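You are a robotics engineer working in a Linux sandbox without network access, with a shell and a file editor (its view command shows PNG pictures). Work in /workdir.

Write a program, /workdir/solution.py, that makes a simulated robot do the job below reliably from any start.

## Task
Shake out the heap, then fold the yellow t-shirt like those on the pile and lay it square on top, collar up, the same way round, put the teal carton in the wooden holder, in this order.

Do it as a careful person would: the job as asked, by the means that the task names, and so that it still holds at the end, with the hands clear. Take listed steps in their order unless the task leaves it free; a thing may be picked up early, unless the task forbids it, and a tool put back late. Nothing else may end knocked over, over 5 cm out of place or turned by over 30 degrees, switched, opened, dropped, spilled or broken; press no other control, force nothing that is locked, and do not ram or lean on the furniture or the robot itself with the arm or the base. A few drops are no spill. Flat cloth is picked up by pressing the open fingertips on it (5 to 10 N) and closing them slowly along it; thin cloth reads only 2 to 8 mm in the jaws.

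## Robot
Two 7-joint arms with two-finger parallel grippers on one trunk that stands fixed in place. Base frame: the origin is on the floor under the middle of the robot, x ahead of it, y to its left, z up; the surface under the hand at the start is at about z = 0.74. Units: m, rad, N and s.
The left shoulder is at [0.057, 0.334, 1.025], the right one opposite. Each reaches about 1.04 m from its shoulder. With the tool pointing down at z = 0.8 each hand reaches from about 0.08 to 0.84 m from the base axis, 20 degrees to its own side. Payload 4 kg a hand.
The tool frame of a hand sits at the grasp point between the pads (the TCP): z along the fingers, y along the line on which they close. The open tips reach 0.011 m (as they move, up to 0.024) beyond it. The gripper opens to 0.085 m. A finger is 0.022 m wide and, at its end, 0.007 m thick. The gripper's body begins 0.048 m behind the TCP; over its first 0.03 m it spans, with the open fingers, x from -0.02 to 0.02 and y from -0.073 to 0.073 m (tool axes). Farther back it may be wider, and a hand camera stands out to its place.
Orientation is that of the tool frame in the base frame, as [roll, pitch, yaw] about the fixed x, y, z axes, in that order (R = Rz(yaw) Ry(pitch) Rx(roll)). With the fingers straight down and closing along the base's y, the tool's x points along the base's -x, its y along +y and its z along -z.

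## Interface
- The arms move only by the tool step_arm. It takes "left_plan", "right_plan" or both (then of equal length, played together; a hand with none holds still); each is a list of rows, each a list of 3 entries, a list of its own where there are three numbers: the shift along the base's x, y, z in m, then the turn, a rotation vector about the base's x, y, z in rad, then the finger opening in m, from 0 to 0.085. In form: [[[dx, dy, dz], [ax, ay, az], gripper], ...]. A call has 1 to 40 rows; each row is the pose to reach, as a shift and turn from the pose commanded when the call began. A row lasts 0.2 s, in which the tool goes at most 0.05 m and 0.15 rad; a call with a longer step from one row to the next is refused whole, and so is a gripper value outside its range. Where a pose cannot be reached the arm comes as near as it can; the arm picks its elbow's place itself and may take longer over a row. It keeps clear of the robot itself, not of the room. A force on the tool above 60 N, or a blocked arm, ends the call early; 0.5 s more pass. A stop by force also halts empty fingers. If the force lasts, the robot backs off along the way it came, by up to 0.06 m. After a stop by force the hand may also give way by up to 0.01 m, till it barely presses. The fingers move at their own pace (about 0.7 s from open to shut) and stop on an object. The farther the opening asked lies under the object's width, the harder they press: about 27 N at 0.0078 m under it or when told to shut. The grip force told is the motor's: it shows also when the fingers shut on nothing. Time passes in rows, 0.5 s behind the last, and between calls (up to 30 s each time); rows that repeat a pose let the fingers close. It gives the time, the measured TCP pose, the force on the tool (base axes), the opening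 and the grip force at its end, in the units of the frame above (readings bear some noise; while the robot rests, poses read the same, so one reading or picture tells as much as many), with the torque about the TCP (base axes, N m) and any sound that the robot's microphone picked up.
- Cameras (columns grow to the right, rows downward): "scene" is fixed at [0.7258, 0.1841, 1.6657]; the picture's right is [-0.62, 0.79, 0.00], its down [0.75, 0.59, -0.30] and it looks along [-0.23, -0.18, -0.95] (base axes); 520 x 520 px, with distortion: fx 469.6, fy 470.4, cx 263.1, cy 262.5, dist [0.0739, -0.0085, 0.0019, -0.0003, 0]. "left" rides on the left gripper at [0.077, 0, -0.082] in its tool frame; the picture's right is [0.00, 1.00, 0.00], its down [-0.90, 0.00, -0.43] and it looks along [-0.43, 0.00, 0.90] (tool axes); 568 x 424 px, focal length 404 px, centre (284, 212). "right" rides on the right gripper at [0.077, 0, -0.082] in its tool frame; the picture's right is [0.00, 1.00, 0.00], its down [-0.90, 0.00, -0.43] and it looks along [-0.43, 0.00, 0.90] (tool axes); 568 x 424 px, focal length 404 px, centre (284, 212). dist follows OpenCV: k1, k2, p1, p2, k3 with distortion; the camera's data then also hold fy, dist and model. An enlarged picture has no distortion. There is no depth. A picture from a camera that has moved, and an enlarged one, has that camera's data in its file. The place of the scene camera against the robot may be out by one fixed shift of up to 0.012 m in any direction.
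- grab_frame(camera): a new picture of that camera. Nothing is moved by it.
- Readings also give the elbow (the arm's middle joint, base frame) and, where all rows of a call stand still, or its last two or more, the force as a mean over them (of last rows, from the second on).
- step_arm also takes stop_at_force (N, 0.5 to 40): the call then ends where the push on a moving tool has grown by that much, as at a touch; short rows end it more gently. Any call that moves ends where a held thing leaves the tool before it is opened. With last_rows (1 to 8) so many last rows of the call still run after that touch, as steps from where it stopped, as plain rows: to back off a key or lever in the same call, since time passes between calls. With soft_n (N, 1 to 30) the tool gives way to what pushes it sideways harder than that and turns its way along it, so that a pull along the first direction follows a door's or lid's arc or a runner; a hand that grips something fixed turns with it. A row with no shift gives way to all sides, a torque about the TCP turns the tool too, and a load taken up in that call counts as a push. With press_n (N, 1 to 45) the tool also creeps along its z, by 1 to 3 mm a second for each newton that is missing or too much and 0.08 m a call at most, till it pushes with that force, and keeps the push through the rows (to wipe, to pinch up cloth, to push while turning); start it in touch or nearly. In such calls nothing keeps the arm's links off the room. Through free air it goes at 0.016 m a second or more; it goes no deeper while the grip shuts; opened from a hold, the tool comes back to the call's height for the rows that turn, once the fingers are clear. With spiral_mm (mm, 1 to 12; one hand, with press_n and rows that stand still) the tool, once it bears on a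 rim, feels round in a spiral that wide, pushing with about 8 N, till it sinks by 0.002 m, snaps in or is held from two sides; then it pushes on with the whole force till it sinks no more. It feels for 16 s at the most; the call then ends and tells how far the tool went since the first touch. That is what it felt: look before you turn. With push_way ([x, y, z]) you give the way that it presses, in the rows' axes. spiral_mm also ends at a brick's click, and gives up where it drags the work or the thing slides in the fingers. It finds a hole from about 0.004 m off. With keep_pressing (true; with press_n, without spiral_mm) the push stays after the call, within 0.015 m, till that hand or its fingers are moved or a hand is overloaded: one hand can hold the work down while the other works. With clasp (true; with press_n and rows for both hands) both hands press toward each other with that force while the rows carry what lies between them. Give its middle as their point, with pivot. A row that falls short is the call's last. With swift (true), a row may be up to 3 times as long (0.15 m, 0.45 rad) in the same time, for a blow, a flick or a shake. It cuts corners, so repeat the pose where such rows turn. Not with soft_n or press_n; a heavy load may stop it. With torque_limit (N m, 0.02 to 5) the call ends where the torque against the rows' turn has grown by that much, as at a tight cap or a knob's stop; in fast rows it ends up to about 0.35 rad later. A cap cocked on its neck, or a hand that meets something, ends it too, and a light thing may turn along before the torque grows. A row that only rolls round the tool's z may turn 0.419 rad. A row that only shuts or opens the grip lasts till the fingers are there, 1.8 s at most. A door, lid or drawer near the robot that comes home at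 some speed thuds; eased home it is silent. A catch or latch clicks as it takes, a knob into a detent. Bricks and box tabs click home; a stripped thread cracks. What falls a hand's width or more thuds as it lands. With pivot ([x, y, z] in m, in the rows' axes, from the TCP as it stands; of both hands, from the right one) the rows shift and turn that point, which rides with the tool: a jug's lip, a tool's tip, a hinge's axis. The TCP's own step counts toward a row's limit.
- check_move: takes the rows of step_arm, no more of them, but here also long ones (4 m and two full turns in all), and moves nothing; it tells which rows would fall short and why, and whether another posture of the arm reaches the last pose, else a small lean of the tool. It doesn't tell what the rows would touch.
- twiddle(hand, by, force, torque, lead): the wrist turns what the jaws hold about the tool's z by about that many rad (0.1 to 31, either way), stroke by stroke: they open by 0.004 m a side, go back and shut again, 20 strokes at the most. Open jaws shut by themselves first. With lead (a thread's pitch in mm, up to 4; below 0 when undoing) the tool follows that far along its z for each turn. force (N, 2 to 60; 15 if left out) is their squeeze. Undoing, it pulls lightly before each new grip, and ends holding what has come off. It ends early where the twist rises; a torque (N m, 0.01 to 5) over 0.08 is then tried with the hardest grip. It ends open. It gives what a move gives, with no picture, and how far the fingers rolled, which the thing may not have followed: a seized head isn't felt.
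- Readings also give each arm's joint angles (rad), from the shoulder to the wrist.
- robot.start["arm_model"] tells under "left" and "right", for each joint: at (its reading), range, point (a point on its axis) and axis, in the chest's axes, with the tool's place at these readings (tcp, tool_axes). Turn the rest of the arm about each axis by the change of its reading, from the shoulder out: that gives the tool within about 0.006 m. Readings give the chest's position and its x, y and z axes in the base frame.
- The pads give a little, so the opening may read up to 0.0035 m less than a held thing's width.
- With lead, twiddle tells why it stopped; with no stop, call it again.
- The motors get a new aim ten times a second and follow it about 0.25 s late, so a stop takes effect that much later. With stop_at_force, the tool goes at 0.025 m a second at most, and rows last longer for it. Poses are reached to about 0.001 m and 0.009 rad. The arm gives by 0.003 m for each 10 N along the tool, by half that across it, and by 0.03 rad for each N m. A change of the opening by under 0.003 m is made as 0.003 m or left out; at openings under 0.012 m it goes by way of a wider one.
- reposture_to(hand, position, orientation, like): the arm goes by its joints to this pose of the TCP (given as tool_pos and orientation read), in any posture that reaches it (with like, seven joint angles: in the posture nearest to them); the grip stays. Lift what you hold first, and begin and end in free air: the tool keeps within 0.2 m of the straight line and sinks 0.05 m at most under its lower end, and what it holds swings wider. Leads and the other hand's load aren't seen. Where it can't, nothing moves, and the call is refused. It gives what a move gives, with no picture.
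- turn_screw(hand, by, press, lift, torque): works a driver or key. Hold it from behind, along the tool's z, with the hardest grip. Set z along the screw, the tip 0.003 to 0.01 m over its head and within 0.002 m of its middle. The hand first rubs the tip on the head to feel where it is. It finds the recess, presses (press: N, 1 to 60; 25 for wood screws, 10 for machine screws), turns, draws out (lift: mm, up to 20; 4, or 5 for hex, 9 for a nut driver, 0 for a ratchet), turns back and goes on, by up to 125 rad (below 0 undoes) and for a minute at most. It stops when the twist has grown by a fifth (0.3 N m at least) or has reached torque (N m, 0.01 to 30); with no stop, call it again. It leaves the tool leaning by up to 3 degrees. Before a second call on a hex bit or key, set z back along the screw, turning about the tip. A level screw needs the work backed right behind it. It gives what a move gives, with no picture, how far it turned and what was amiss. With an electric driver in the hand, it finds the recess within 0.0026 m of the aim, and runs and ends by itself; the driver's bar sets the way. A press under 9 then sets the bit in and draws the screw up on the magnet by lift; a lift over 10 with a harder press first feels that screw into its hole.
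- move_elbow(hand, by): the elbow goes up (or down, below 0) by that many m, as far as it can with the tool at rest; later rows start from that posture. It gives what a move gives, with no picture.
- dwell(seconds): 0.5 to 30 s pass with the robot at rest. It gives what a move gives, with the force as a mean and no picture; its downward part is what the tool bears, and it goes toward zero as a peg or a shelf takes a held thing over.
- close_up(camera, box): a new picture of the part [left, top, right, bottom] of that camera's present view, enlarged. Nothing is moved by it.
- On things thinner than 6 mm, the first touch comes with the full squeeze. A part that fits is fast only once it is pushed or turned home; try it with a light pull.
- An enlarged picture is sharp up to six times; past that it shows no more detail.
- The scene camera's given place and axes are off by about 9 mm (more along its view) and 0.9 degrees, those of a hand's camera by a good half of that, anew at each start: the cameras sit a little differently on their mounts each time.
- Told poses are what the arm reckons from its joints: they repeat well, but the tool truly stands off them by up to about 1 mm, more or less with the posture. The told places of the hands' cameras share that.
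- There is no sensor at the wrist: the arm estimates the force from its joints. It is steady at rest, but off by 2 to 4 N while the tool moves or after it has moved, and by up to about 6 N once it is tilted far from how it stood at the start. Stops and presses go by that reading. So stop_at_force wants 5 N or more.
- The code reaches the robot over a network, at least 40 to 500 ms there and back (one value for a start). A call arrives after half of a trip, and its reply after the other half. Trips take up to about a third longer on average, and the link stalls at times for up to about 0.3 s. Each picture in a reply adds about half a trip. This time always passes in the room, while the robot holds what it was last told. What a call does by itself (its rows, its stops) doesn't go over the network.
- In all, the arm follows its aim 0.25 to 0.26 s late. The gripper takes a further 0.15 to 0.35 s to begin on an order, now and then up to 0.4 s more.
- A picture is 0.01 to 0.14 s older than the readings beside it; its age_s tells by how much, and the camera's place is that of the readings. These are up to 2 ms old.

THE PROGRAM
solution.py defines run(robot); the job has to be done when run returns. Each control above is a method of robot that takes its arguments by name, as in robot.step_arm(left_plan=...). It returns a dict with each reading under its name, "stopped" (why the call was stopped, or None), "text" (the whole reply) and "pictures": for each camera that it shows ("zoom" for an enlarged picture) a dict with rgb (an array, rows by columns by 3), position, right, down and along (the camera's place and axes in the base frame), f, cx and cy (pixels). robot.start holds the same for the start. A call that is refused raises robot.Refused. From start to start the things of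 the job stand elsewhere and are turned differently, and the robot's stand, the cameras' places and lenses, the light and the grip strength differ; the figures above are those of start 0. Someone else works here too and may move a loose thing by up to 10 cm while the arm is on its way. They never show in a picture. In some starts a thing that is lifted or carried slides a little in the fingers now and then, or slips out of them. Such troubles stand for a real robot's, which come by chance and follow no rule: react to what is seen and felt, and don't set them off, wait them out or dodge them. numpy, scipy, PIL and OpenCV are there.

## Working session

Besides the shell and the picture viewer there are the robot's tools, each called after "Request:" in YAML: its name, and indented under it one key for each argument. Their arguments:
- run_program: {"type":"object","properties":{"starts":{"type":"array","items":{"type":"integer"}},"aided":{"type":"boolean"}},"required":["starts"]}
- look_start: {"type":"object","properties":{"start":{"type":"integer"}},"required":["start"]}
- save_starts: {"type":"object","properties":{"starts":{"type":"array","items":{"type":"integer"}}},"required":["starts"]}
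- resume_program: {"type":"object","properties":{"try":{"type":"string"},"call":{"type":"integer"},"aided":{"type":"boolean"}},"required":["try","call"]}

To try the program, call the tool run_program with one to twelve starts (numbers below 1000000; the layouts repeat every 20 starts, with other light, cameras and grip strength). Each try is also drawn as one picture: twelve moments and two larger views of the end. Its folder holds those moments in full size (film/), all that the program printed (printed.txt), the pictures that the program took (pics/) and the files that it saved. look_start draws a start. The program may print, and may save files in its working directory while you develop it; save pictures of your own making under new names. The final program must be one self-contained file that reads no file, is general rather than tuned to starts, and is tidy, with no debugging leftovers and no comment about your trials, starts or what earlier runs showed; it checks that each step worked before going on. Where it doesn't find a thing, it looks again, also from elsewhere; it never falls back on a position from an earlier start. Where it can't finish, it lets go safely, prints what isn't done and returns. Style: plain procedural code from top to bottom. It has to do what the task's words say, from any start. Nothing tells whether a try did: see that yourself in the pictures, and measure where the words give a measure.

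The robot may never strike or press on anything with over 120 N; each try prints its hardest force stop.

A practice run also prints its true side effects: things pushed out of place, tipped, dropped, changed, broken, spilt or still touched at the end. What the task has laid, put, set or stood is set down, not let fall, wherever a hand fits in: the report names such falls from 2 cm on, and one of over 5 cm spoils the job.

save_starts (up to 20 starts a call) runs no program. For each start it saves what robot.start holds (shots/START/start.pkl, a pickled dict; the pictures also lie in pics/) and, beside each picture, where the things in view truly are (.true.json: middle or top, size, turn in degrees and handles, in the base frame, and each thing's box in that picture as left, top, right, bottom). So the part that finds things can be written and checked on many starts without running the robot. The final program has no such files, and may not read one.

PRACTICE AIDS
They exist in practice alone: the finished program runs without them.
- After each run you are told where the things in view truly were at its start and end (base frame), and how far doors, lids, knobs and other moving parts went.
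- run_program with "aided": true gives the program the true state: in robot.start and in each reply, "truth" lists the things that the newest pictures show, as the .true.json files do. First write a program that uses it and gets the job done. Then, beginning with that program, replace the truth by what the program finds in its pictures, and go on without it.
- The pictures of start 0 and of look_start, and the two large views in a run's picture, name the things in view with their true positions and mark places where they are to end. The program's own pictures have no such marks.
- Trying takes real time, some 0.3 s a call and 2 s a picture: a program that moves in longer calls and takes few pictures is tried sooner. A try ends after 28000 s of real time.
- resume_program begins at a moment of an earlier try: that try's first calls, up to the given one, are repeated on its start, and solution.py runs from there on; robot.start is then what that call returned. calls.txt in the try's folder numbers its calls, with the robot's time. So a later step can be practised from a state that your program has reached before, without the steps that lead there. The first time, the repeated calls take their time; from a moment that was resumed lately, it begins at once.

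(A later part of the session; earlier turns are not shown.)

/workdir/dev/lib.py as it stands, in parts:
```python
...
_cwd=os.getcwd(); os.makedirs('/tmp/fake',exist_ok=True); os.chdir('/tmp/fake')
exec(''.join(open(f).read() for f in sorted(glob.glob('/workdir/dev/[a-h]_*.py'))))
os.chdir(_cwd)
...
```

View /workdir/view/m.jpg

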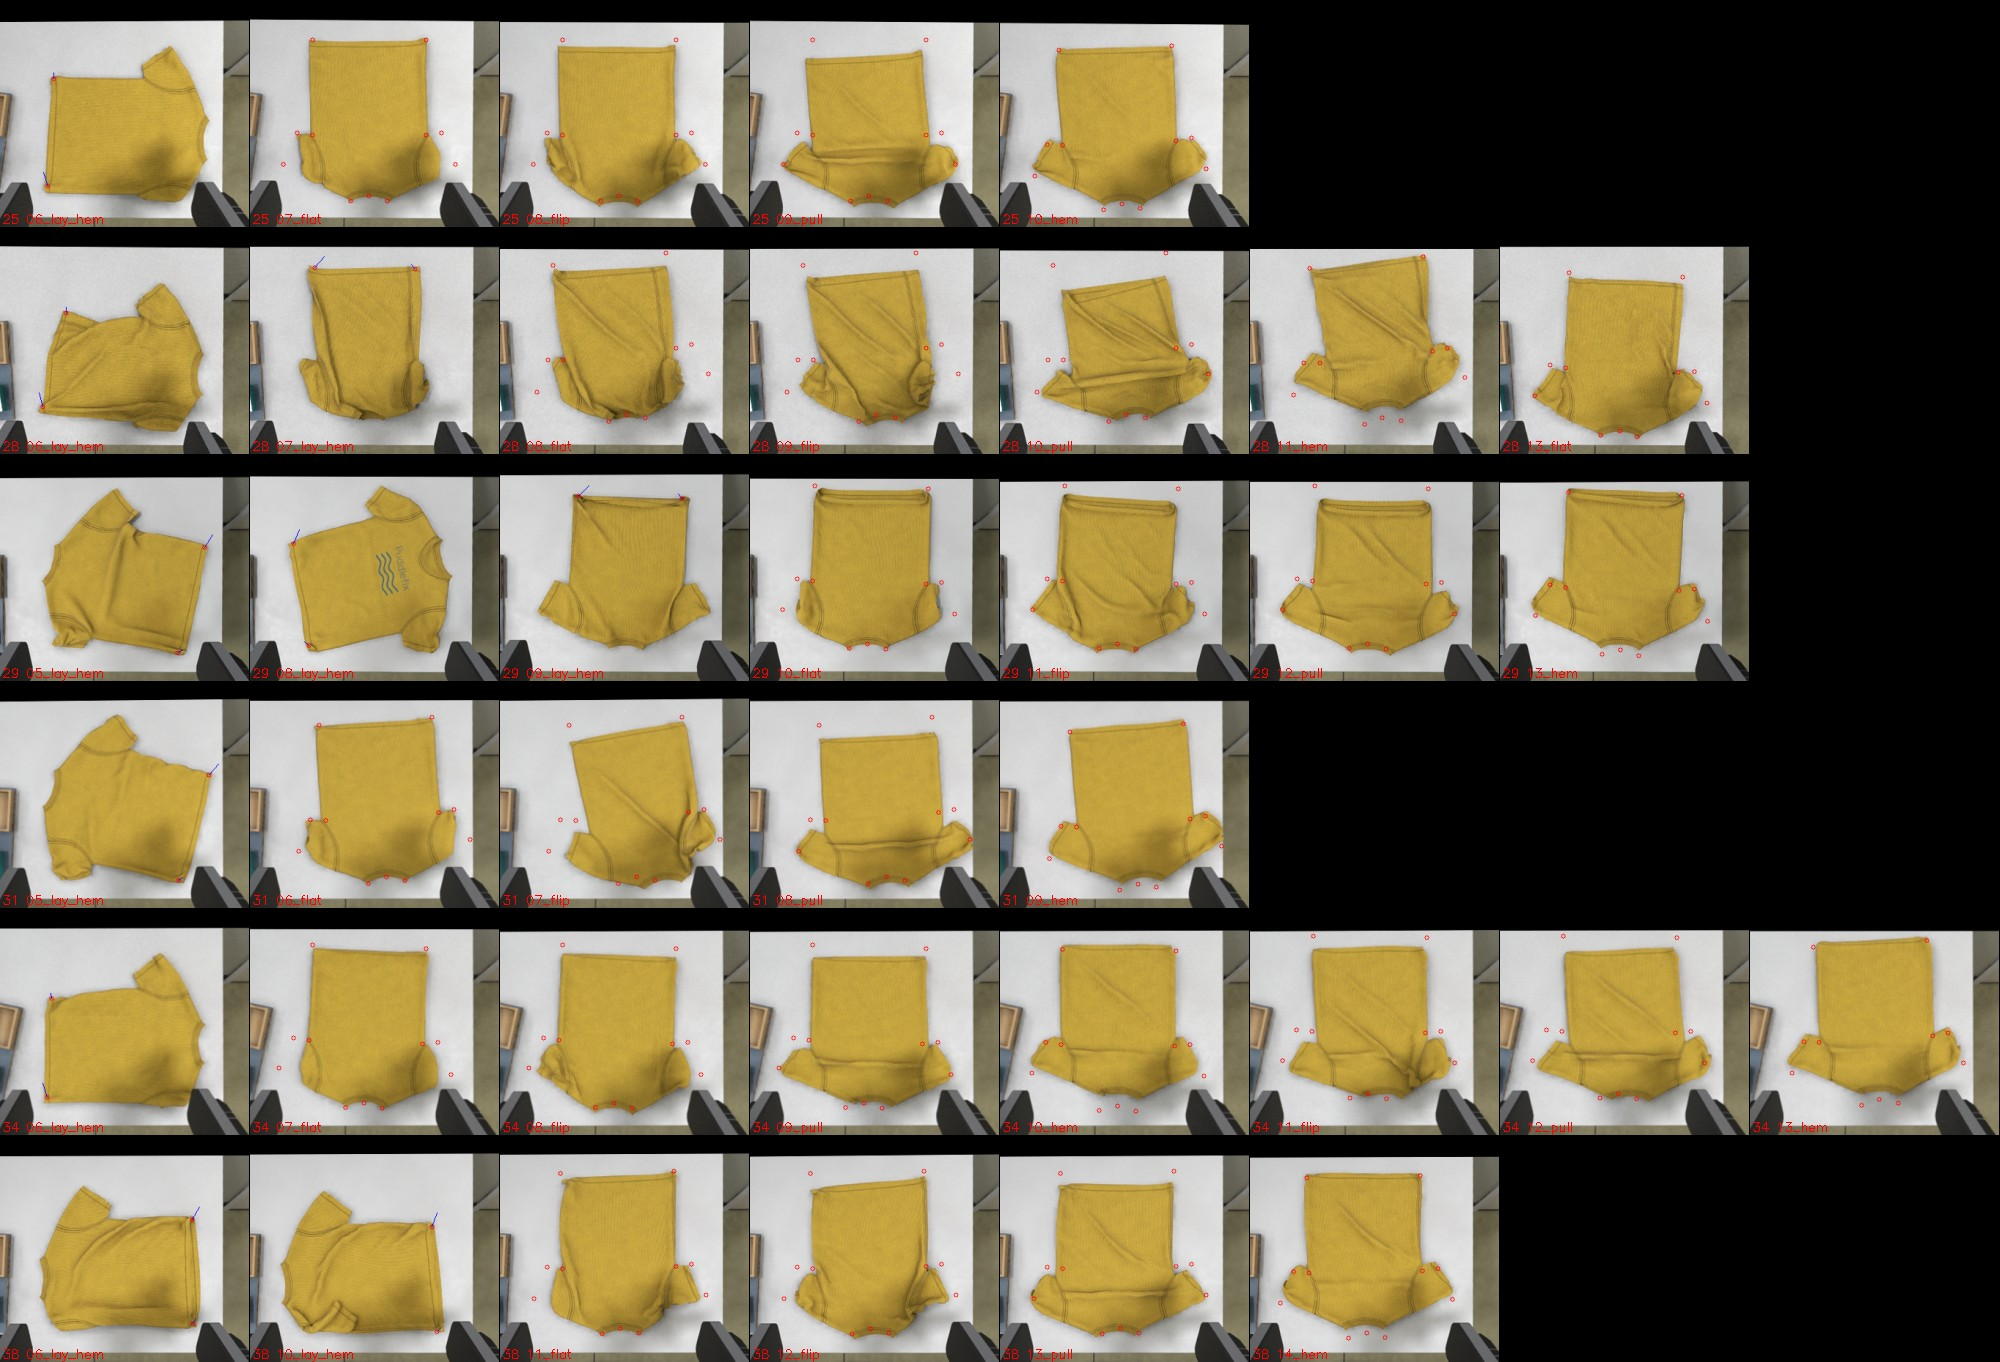

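```bash
cd /workdir; cat > dev/final.py <<'E'
import glob,re,ast,builtins,symtable
src=''.join(open(f).read() for f in sorted(glob.glob('/workdir/dev/[a-h]_*.py')))
src=''.join(l for l in src.splitlines(True) if '#DBG' not in l)
src=re.sub(r'\n{4,}','\n\n\n',src).rstrip()+'\n'
open('/workdir/solution.py','w').write(src)
tree=ast.parse(src); top=symtable.symtable(src,'s','exec')
defined={s.get_name() for s in top.get_symbols() if s.is_assigned() or s.is_imported() or s.is_namespace()}
used={n.id for n in ast.walk(tree) if isinstance(n,ast.Name) and isinstance(n.ctx,ast.Load)}
def walk(t):
    for s in t.get_symbols():
        if s.is_global() and s.is_referenced() and s.get_name() not in defined and not hasattr(builtins,s.get_name()): print('undefined',s.get_name(),'in',t.get_name())
    for c in t.get_children(): walk(c)
walk(top); print('unused globals',defined-used)
for fn in [n for n in tree.body if isinstance(n,ast.FunctionDef)]:
    loads={n.id for n in ast.walk(fn) if isinstance(n,ast.Name) and isinstance(n.ctx,ast.Load)}
    stores={n.id for n in ast.walk(fn) if isinstance(n,ast.Name) and isinstance(n.ctx,ast.Store)}|{a.arg for a in fn.args.args}
    if stores-loads-{'_'}: print(fn.name,'unused',stores-loads-{'_'})
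print('keys',set(re.findall(r'bot\[["\']([^"\']+)',src)),'lines',src.count('\n'),'long',[i+1 for i,l in enumerate(src.split('\n')) if len(l)>120])
E
python3 dev/final.py; ls runs/042_start21 runs/042_start21/film | tr '\n' ' '; ls runs/042_start21/pics | tr '\n' ' '; cat runs/042_start21/pics/003_left.json 2>/dev/null | head -c 600
```

```text
unused globals {'run'}
blobs unused {'count'}
keys {'goal', 'board', 'robot', 'mount', 'dice', 'pile', 'grips used', 'reading'} lines 1285 long [208, 411, 412, 477, 744, 758, 802, 832, 858, 870, 876, 925, 936, 972]
runs/042_start21: 01_pile.pkl 01_pile.png 02_lay_corn.pkl 02_lay_corn.png 03_lay_corn.pkl 03_lay_corn.png 04_lay_hem.pkl 04_lay_hem.png 05_lay_hem.pkl 05_lay_hem.png 06_flat.pkl 06_flat.png 07_flip.pkl 07_flip.png 08_pull.pkl 08_pull.png 09_side.pkl 09_side.png 10_side.pkl 10_side.png 11_pile.pkl 11_pile.png 12_folded.pkl 12_folded.png 13_done.pkl 13_done.png 14_look.pkl 14_look.png 15_look.pkl 15_look.png 16_look.pkl 16_look.png cal.pkl calls.txt film film.png log.txt pics printed.txt solution.py  runs/042_start21/film: 00_0s.png 01_22s.png 02_45s.png 03_66s.png 04_88s.png 05_116s.png 06_138s.png 07_178s.png 08_213s.png 09_257s.png 10_306s.png 11_361s.png 000_left.json 000_left.png 000_right.json 000_right.png 000_scene.json 000_scene.png 006_left.json 006_left.png 008_left.json 008_left.png 011_left.json 011_left.png 013_left.json 013_left.png 016_left.json 016_left.png 018_left.json 018_left.png 021_left.json 021_left.png 023_left.json 023_left.png 026_left.json 026_left.png 040_left.json 040_left.png 060_left.json 060_left.png 077_left.json 077_left.png 093_left.json 093_left.png 103_left.json 103_left.png 112_left.json 112_left.png 122_left.json 122_left.png 132_left.json 132_left.png 136_scene.json 136_scene.png 138_scene.json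 138_scene.png 143_left.json 143_left.png 145_left.json 145_left.png 148_left.json 148_left.png 163_left.json 163_left.png 165_left.json 165_left.png 167_left.json 167_left.png 168_left.json 168_left.png 170_left.json 170_left.png 181_left.json 181_left.png 182_left.json 182_left.png 
```

```bash
cd /workdir; for n in 208 411 412 477 744 758 802 832 858 870 876 925 936 972; do sed -n "${n}p" solution.py; done
```

```text
            plans[hand + "_plan"] = [[(p - point).tolist(), Rotation.from_matrix(a @ axes.T).as_rotvec().tolist(), float(o)]
TOWARD_ROBOT = ((0.93, 0.46, 0.6), (0.93, 0.37, 0.6), (0.73, 0.21, 0.7), (0.545, 0.07, 0.75), (0.54, 0.025, 0.75)), (-0.03, 0.02)
AWAY_FROM_ROBOT = ((0.46, 0.5, 0.0), (0.47, 0.42, 0.0), (0.685, 0.23, 0.2), (0.875, 0.07, 0.5), (0.9, 0.025, 0.6)), (0.005, 0.045)
    over = {hand: [(poses[hand][0] + offset, poses[hand][1], PINCH) for offset in ([0, 0.05 * SIDE[hand], 0.14], 0.07 * UP)]
    plans = [edge_grips(mask, edge_grip(mask, frame, (-0.047, 0.14), 0.47, side), hem_corner(mask, frame, side), turn_over)
                plans += [(merit + 0.2 * cost, poses) for cost, poses in (pair_grips(a[:2], b[:2]), pair_grips(b[:2], a[:2]))]
    """Shake the shirt out and lay it down until it lies face down with its collar toward the robot; gives its mask and frame."""
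    """Pinch the shirt inside its outermost points for {hand: (zone, way out, camera's side)}; gives the poses and inset.
                                  heading(frame[2] - SIDE[hand] * 0.5), SIDE[hand] * np.pi / 2) for hand in hands}, 0.01)
    draw({hand: from_frame(frame, SLEEVE_TIP * [1, -SIDE[hand]]) - (inset - 0.003) * ways[hand] for hand in HANDS}, ways)
    _, inset = take(mask, {hand: (True, way, bearing(way) - SIDE[hand] * np.pi / 2) for hand, way in ways.items()}, 0.016)
    """How far to the left of a frame's axis the lower half of the shirt lies, in a mask or else for the scene camera."""
                                      frame[2] + SIDE[hand] * np.pi / 2) for hand in HANDS}, 0.009, lean=0.12, least=0.002)
    fits = [np.append(from_frame(frame, [far - back, across]), frame[2] + angle) for back in np.arange(-0.004, 0.016, 0.002)
```

```bash
cd /workdir; ls; ls dev; wc -l solution.py dev/[a-h]_*.py; cat dev/final.py; python3 dev/final.py
```

```text
__pycache__
dev
pics
runs
shots
solution.py
start0
view
a_core.py
b_cloth.py
base.py
c_shape.py
cart.py
col.py
d_spread.py
dbg.py
done.py
dry.sh
e1.py
e10.py
e11.py
e12.py
e13.py
e14.py
e15.py
e16.py
e17.py
e18.py
e19.py
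e2.py
e20.py
e21.py
e22.py
e23.py
e24.py
e25.py
e26.py
e27.py
e28.py
e29.py
e3.py
e30.py
e31.py
e32.py
e4.py
e5.py
e6.py
e7.py
e8.py
e9.py
e_fold.py
f_carton.py
fake.py
final.py
four.py
grid.py
h_run.py
hmap.py
kin.py
kin2.py
last.sh
lib.py
mk.sh
mont.py
neck.py
old
plans.py
r.sh
seq.sh
short.py
show.py
snap.py
states.py
  1285 solution.py
   430 dev/a_core.py
   165 dev/b_cloth.py
   108 dev/c_shape.py
   239 dev/d_spread.py
   230 dev/e_fold.py
   131 dev/f_carton.py
    51 dev/h_run.py
  2639 total
import glob,re,ast,builtins,symtable
src=''.join(open(f).read() for f in sorted(glob.glob('/workdir/dev/[a-h]_*.py')))
src=''.join(l for l in src.splitlines(True) if '#DBG' not in l)
src=re.sub(r'\n{4,}','\n\n\n',src).rstrip()+'\n'
open('/workdir/solution.py','w').write(src)
tree=ast.parse(src); top=symtable.symtable(src,'s','exec')
defined={s.get_name() for s in top.get_symbols() if s.is_assigned() or s.is_imported() or s.is_namespace()}
used={n.id for n in ast.walk(tree) if isinstance(n,ast.Name) and isinstance(n.ctx,ast.Load)}
def walk(t):
    for s in t.get_symbols():
        if s.is_global() and s.is_referenced() and s.get_name() not in defined and not hasattr(builtins,s.get_name()): print('undefined',s.get_name(),'in',t.get_name())
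    for c in t.get_children(): walk(c)
walk(top); print('unused globals',defined-used)
for fn in [n for n in tree.body if isinstance(n,ast.FunctionDef)]:
    loads={n.id for n in ast.walk(fn) if isinstance(n,ast.Name) and isinstance(n.ctx,ast.Load)}
    stores={n.id for n in ast.walk(fn) if isinstance(n,ast.Name) and isinstance(n.ctx,ast.Store)}|{a.arg for a in fn.args.args}
    if stores-loads-{'_'}: print(fn.name,'unused',stores-loads-{'_'})
print('keys',set(re.findall(r'bot\[["\']([^"\']+)',src)),'lines',src.count('\n'),'long',[i+1 for i,l in enumerate(src.split('\n')) if len(l)>120])
unused globals {'run'}
blobs unused {'count'}
keys {'grips used', 'board', 'pile', 'goal', 'robot', 'dice', 'reading', 'mount'} lines 1285 long [208, 411, 412, 477, 744, 758, 802, 832, 858, 870, 876, 925, 936, 972]
```

```bash
cd /workdir; sed -n 1,420p solution.py
```

```text
"""Shake out a t-shirt, fold it, lay it on its pile, then put the carton in its holder."""
import contextlib
import itertools

import cv2
import numpy as np
from scipy import ndimage, optimize
from scipy.spatial.transform import Rotation

TABLE = 0.74
UP = np.array([0.0, 0.0, 1.0])
HANDS = ("left", "right")
SIDE = {"left": 1, "right": -1}
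SHOULDER = {hand: np.array([0.06, 0.334 * SIDE[hand], 1.025]) for hand in HANDS}
UPPER_ARM, FOREARM, WRIST_TO_TCP, TIP = 0.421, 0.314, 0.309, 0.02
ELBOW_UP = [0.0, 0.3, 0.0, 1.6, 0.0, 1.1, 0.0]
CAMERA_PLACE, CAMERA_LOOKS = np.array([0.077, 0.0, -0.082]), np.array([-0.43, 0.0, 0.903])
OPEN = 0.085
CLOTH_IN_JAWS = 0.0009

# The top view: rows run toward the robot, columns to its right.
PIXEL = 0.002
VIEW_X, VIEW_Y = (0.40, 1.10), (-0.50, 0.70)

bot = {}


class Failed(Exception):
    """The job cannot be finished."""


class Mishap(Exception):
    """A step went wrong and has to be done again."""


# ---------------------------------------------------------------- geometry

def unit(v):
    return np.asarray(v, float) / max(np.linalg.norm(v), 1e-9)


def heading(angle):
    return np.array([np.cos(angle), np.sin(angle)])


def bearing(v):
    return np.arctan2(v[1], v[0])


def wrap(angle, period=2 * np.pi):
    return (angle + period / 2) % period - period / 2


def left_of(v):
    return np.array([-v[1], v[0]])


def at(xy, height):
    return np.array([xy[0], xy[1], TABLE + height])


def turn(vector):
    return Rotation.from_rotvec(vector).as_matrix()


def angle_between(axes, others):
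    return Rotation.from_matrix(axes @ others.T).magnitude()


def aim(yaw, tilt=0.0, toward=None):
    """Tool axes: fingers down, camera on the side of yaw, then the tips swung toward a bearing."""
    toward = yaw if toward is None else toward
    swing = turn(tilt * np.array([np.sin(toward), -np.cos(toward), 0.0]))
    return swing @ turn(yaw * UP) @ np.diag([1.0, -1.0, -1.0])


def outward(hand, point):
    return bearing(point[:2] - SHOULDER[hand][:2])


def arm_joints(hand, point, axes):
    """Elbow and wrist for a tool pose with the elbow up, or None where the arm does not reach."""
    wrist = point - WRIST_TO_TCP * axes[:, 2]
    span = wrist - SHOULDER[hand]
    length = np.linalg.norm(span)
    if not 0.27 < length < 0.715:
        return None
    rise = np.arcsin(span[2] / length) + np.arccos(
        (length ** 2 + UPPER_ARM ** 2 - FOREARM ** 2) / (2 * length * UPPER_ARM))
    elbow = SHOULDER[hand] + UPPER_ARM * np.append(np.cos(rise) * unit(span[:2]), np.sin(rise))
    return (elbow, wrist) if rise < 1.45 and unit(wrist - elbow) @ axes[:, 2] > np.cos(1.9) else None


def within_reach(hand, point, axes):
    """The pose, swung about the fingertips as little as it takes for the arm to reach it."""
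    tip = point + TIP * axes[:, 2]
    swing = unit(np.cross(axes[:, 2], tip - SHOULDER[hand]))
    for angle in sorted(0.02 * np.arange(-40, 80), key=abs):
        swung = turn(angle * swing) @ axes
        if arm_joints(hand, tip - TIP * swung[:, 2], swung):
            return tip - TIP * swung[:, 2], swung
    return point, axes


def arm_balls(hand, point, axes):
    """Centres and radii of balls that cover the hand, its camera and the arm."""
    joints = arm_joints(hand, point, axes)
    if joints is None:
        return None
    elbow, wrist = joints
    on_tool = np.array([[0, 0, 0, 0.025], [0, 0.04, -0.06, 0.03], [0, -0.04, -0.06, 0.03], [0.077, 0, -0.1, 0.035],
                        [0, 0, -0.12, 0.045], [0.05, 0, -0.17, 0.05], [0, 0, -0.21, 0.05], [0, 0, -0.26, 0.055]])
    links = np.vstack([np.linspace(wrist, elbow, 6), np.linspace(elbow, SHOULDER[hand], 6)])
    return np.vstack([point + on_tool[:, :3] @ axes.T, links]), np.append(on_tool[:, 3], np.full(12, 0.06))


def arm_gap(poses):
    """Least distance between the two arms at these poses; below zero where they meet or do not reach."""
    balls = [arm_balls(hand, *poses[hand][:2]) for hand in poses]
    if any(b is None for b in balls):
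        return -1.0
    if len(balls) == 1:
        return 1.0
    (a, ra), (b, rb) = balls
    return (np.linalg.norm(a[:, None] - b[None], axis=2) - ra[:, None] - rb[None]).min()


def clear_axes(points, yaws):
    """Tool axes for hands at these points, tilted as little as reach and the gap between the arms allow."""
    combos = [(0.0, {})]
    for hand, point in points.items():
        options = []
        for veer in (0.0, 0.5, 1.0):
            toward = outward(hand, point) - SIDE[hand] * veer
            tilts = [t for t in np.arange(0, 1.5, 0.1) if arm_joints(hand, point, aim(yaws[hand], t, toward))]
            options += [(t + 0.1 * veer, aim(yaws[hand], t, toward)) for t in tilts[:7:2]]
        options = options or [(9.0, within_reach(hand, point, aim(yaws[hand]))[1])]
        combos = [(cost + more, {**chosen, hand: (point, axes)}) for cost, chosen in combos for more, axes in options]
    widest = None
    for _, chosen in sorted(combos, key=lambda combo: combo[0]):
        gap = arm_gap(chosen)
        if widest is None or gap > widest[0]:
            widest = gap, chosen
        if gap > 0.035:
            break
    return {hand: pose[1] for hand, pose in widest[1].items()}


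# ---------------------------------------------------------------- moving

def place(hand):
    return np.array(bot["reading"][hand + "_tool_pos"], float)


def attitude(hand):
    return Rotation.from_euler("xyz", bot["reading"][hand + "_orientation"]).as_matrix()


def jaws(hand):
    return bot["reading"][hand + "_opening"]


def holds_cloth(hand):
    return bot["goal"][hand][2] < 0.002 and jaws(hand) > CLOTH_IN_JAWS


def subdivide(stations, longest, widest):
    """Rows of {hand: (point, axes, opening)} from the first station through the others, in bounded steps."""
    rows = []
    for start, end in zip(stations, stations[1:]):
        legs = {hand: (end[hand][0] - start[hand][0], Rotation.from_matrix(end[hand][1] @ start[hand][1].T).as_rotvec())
                for hand in end}
        count = max(max(np.linalg.norm(way) / longest, np.linalg.norm(spin) / widest, 1) for way, spin in legs.values())
        for share in np.linspace(0, 1, int(np.ceil(count)) + 1)[1:]:
            rows.append({hand: (start[hand][0] + share * way, turn(share * spin) @ start[hand][1], end[hand][2])
                         for hand, (way, spin) in legs.items()})
    return rows


def off_pose(hand, point, axes):
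    return np.linalg.norm(place(hand) - point) > 0.01 or angle_between(attitude(hand), axes) > 0.1


def move(paths, pace=0.045, rest=0, **options):
    """Take each hand through its (point, axes, opening) stations, in step; None keeps a value.

    Returns why the move did not get to its end, or None.
    """
    paths = {hand: path if isinstance(path, list) else [path] for hand, path in paths.items()}
    stations = [{hand: bot["goal"][hand] for hand in paths}]
    for k in range(max(map(len, paths.values()))):
        stations.append({hand: [old if new is None else new for old, new in zip(stations[-1][hand], path[:k + 1][-1])]
                         for hand, path in paths.items()})
    swift = pace > 0.05
    rows = [{hand: (*within_reach(hand, *pose[:2]), pose[2]) for hand, pose in row.items()}
            for row in subdivide(stations, pace, 0.26 if swift else 0.12)]
    rows += rows[-1:] * (rest + swift)
    if swift:
        options["swift"] = True
    gaps = [arm_gap({**bot["goal"], **row}) for row in [{}] + rows]
    if any(-1 < gap < min(0, gaps[0]) - 0.01 for gap in gaps):
        raise Mishap("the arms would meet")
    while rows:
        rows = subdivide([bot["goal"]] + rows, *((0.148, 0.4) if swift else (0.049, 0.148)))
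        batch, rows, plans = rows[:40], rows[40:], {}
        for hand in paths:
            point, axes, _ = bot["goal"][hand]
            plans[hand + "_plan"] = [[(p - point).tolist(), Rotation.from_matrix(a @ axes.T).as_rotvec().tolist(), float(o)]
                                     for p, a, o in (row[hand] for row in batch)]
        bot["reading"] = bot["robot"].step_arm(**plans, **options)
        stopped = bot["reading"]["stopped"]
        if not stopped and "press_n" not in options and any(off_pose(hand, *batch[-1][hand][:2]) for hand in paths):
            bot["reading"] = bot["robot"].dwell(seconds=0.5)
        for hand, (point, axes, opening) in batch[-1].items():
            if "press_n" in options:
                point = place(hand) - 0.0003 * options["press_n"] * UP
            elif stopped or off_pose(hand, point, axes):
                if not stopped and np.linalg.norm(place(hand) - point) > 0.025:
                    stopped = "the arm fell short"
                point, axes = place(hand), attitude(hand)
            bot["goal"][hand] = point, axes, opening
        if stopped:
            return stopped
    return None


def shift(hands, by, opening=None, **options):
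    return move({hand: (bot["goal"][hand][0] + by, None, opening) for hand in hands}, **options)


def rest_pose(hand):
    return np.array([0.52, 0.35 * SIDE[hand], 1.03]), aim(0, 0.15), OPEN


def settle_posture(hand):
    """Bring an empty hand to its rest pose with the elbow up and the last joint in mid range."""
    point, axes, _ = rest_pose(hand)
    try:
        bot["reading"] = bot["robot"].reposture_to(hand=hand, position=point.tolist(), like=ELBOW_UP,
                                                   orientation=Rotation.from_matrix(axes).as_euler("xyz").tolist())
        bot["goal"][hand] = place(hand), attitude(hand), bot["goal"][hand][2]
    except bot["robot"].Refused:
        move({hand: rest_pose(hand)})


def begin(robot):
    bot.update(robot=robot, reading=robot.start, mount=np.zeros(6), dice=np.random.default_rng(0))
    bot["grips used"] = []
    bot["goal"] = {hand: (place(hand), attitude(hand), min(jaws(hand), OPEN)) for hand in HANDS}


# ---------------------------------------------------------------- seeing

def picture(camera="left"):
    """A new picture; the place of the left hand's camera is corrected for how it sits on its mount."""
    reply = bot["robot"].grab_frame(camera=camera)
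    shot, mount = reply["pictures"][camera], bot["mount"] * (camera == "left")
    axes = np.column_stack([shot["right"], shot["down"], shot["along"]])
    return {**shot, "position": shot["position"] + axes @ mount[:3], "axes": axes @ turn(mount[3:])}


def look_from(spot, height, yaw=0.0, tilt=0.45):
    """Take a picture with the camera at this height and aimed at the spot; both hands must be empty."""
    for hand in HANDS:
        joints = bot["reading"][hand + "_joint angles"]
        if abs(joints[0]) > 2.4 or min(joints[1], joints[3], joints[5] + 0.2) < 0 or abs(joints[6]) > 2.8:
            settle_posture(hand)
    axes = aim(yaw, tilt)
    along = axes @ CAMERA_LOOKS
    point = at(spot, 0) + height / along[2] * along - axes @ CAMERA_PLACE
    move({"left": (point, axes, OPEN), "right": rest_pose("right")}, pace=0.09, rest=1)
    return picture()


def matched_rays(shots):
    """(pair of pictures, pair of rays in the camera's axes) for the features that two pictures share."""
    sift = cv2.SIFT_create(contrastThreshold=0.015)
    found = [sift.detectAndCompute(cv2.cvtColor(shot["rgb"], cv2.COLOR_RGB2GRAY), None) for shot in shots]
    for pair in itertools.combinations([k for k in range(len(shots)) if len(found[k][0]) > 1], 2):
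        for best, second in cv2.BFMatcher().knnMatch(*(found[k][1] for k in pair), k=2):
            if best.distance < 0.8 * second.distance:
                pixels = [found[k][0][i].pt for k, i in zip(pair, (best.queryIdx, best.trainIdx))]
                yield pair, [unit([u - shots[k]["cx"], v - shots[k]["cy"], shots[k]["f"]])
                             for k, (u, v) in zip(pair, pixels)]


def calibrate(spot):
    """Find how the camera sits on its mount: the rays to one thing from different attitudes must meet."""
    shots = [look_from(spot, *view) for view in ((0.46, 1.3, 0.45), (0.3, 0.8, 0.2), (0.36, 0, 0.1), (0.5, 0, 0.5),
                                                 (0.4, -1.2, 0.5), (0.26, -1.5, 0.1))]
    matches = list(matched_rays(shots))
    if len(matches) < 50:
        return
    pairs, rays = map(np.array, zip(*matches))
    origins, axes = (np.array([shot[key] for shot in shots])[pairs] for key in ("position", "axes"))

    def cast(mount):
        return origins + axes @ mount[:3], np.einsum("nkij,nkj->nki", axes @ turn(mount[3:]), rays)

    def gaps(mount):
        starts, ways = cast(mount)
        normals = np.cross(ways[:, 0], ways[:, 1])
        return np.sum(normals * (starts[:, 0] - starts[:, 1]), axis=1) / (np.linalg.norm(normals, axis=1) + 1e-6)

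    mount = np.zeros(6)
    starts, ways = cast(mount)
    spots = starts + ways * ((TABLE + 0.03 - starts[..., 2]) / ways[..., 2])[..., None]
    on_table = np.linalg.norm(spots[:, 0] - spots[:, 1], axis=1) < 0.05
    for scale in (0.008, 0.004, 0.002, 0.001, 0.0005, 0.0005):
        weights = on_table / (1 + (gaps(mount) / scale) ** 2)
        mount = optimize.least_squares(lambda m: np.concatenate([weights * gaps(m), 0.2 * m[:3], 0.1 * m[3:]]), mount).x
    if abs(mount).max() < 0.05:
        bot["mount"] = mount


def project(shot, points):
    right, down, depth = np.moveaxis((points - shot["position"]) @ shot["axes"], -1, 0)
    depth = np.maximum(depth, 1e-3)
    return shot["cx"] + shot["f"] * right / depth, shot["cy"] + shot["f"] * down / depth


def to_table(pixels):
    """Top view pixels (column, row) as places (x, y)."""
    return np.array([VIEW_X[1], VIEW_Y[1]]) - PIXEL * np.asarray(pixels, float)[..., ::-1]


def to_view(places):
    return ((np.array([VIEW_X[1], VIEW_Y[1]]) - np.asarray(places)) / PIXEL)[..., ::-1]


def view_grid():
    rows, columns = np.mgrid[:round(np.ptp(VIEW_X) / PIXEL), :round(np.ptp(VIEW_Y) / PIXEL)]
    return to_table(np.dstack([columns, rows]))


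GRID = view_grid()


def top_view(shot, height=0.003):
    """The picture as seen from straight above, true at this height, with the table made neutral grey."""
    u, v = project(shot, np.dstack([GRID, np.full(GRID.shape[:2], TABLE + height)]))
    view = cv2.remap(shot["rgb"].astype(np.float32), u.astype(np.float32), v.astype(np.float32), cv2.INTER_LINEAR)
    return view / table_white(shot)


def table_white(shot):
    """The colour of the lit table; its cast is taken from the parts that are not overexposed."""
    colours = np.maximum(shot["rgb"][::4, ::4].reshape(-1, 3), 1).astype(np.float32)
    pale = colours[np.ptp(colours, axis=1) < 0.25 * colours.max(axis=1)]
    sound = pale[pale.max(axis=1) < 252]
    if len(sound) < 50:
        return np.float32(255)
    bright = sound[sound[:, 1] >= 0.85 * np.percentile(sound[:, 1], 97)]
    return np.median(bright / bright[:, 1:2], axis=0) * np.float32(np.percentile(pale[:, 1], 80))


def hsv(view):
    return cv2.split(cv2.cvtColor(cv2.GaussianBlur(view, (0, 0), 0.7), cv2.COLOR_RGB2HSV))


def yellow(view):
    hue, saturation, value = hsv(view)
    return (hue > 35) & (hue < 60) & (saturation > 0.48) & (value > 0.08)


def disc(radius):
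    size = 2 * max(round(radius / PIXEL), 1) + 1
    return cv2.getStructuringElement(cv2.MORPH_ELLIPSE, (size, size))


def blobs(mask, least_area):
    """The filled connected parts of a mask, the largest first."""
    labels, count = ndimage.label(cv2.morphologyEx(mask.astype(np.uint8), cv2.MORPH_OPEN, disc(0.002)))
    sizes = np.bincount(labels.ravel())[1:] * PIXEL ** 2
    return [ndimage.binary_fill_holes(labels == k + 1) for k in np.argsort(-sizes) if sizes[k] >= least_area]


def area(mask):
    return mask.sum() * PIXEL ** 2


def outline(mask):
    contours, _ = cv2.findContours(mask.astype(np.uint8), cv2.RETR_EXTERNAL, cv2.CHAIN_APPROX_NONE)
    return to_table(max(contours, key=len)[:, 0])


def nearest_edge(mask, spot):
    edge = outline(mask)
    return edge[np.linalg.norm(edge - spot, axis=1).argmin()]


def farthest(mask, way):
    if not mask.any():
        raise Mishap("the shirt is not where it was")
    reach = GRID[mask] @ way
    return GRID[mask][reach > reach.max() - 0.002].mean(axis=0)


def sample(image, places):
    pixels = to_view(places)
    return ndimage.map_coordinates(image.astype(np.float32), [pixels[..., 1], pixels[..., 0]], order=1,
                                   mode="nearest")


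# ---------------------------------------------------------------- handling cloth

LAY_Y = -0.07
PINCH = 0.035

# The way (x, height, pitch) of hands that lay a hanging shirt out, and the way that the left one then leaves.
TOWARD_ROBOT = ((0.93, 0.46, 0.6), (0.93, 0.37, 0.6), (0.73, 0.21, 0.7), (0.545, 0.07, 0.75), (0.54, 0.025, 0.75)), (-0.03, 0.02)
AWAY_FROM_ROBOT = ((0.46, 0.5, 0.0), (0.47, 0.42, 0.0), (0.685, 0.23, 0.2), (0.875, 0.07, 0.5), (0.9, 0.025, 0.6)), (0.005, 0.045)


def fingertips(axes, opening):
    """From the TCP to the lowest edge of the fingertips."""
    return axes @ [-0.011 * np.clip(8 * axes[2, 0], -1, 1), 0, 0.024 - 0.013 * (opening / OPEN) ** 2]


def holding(point, axes):
```

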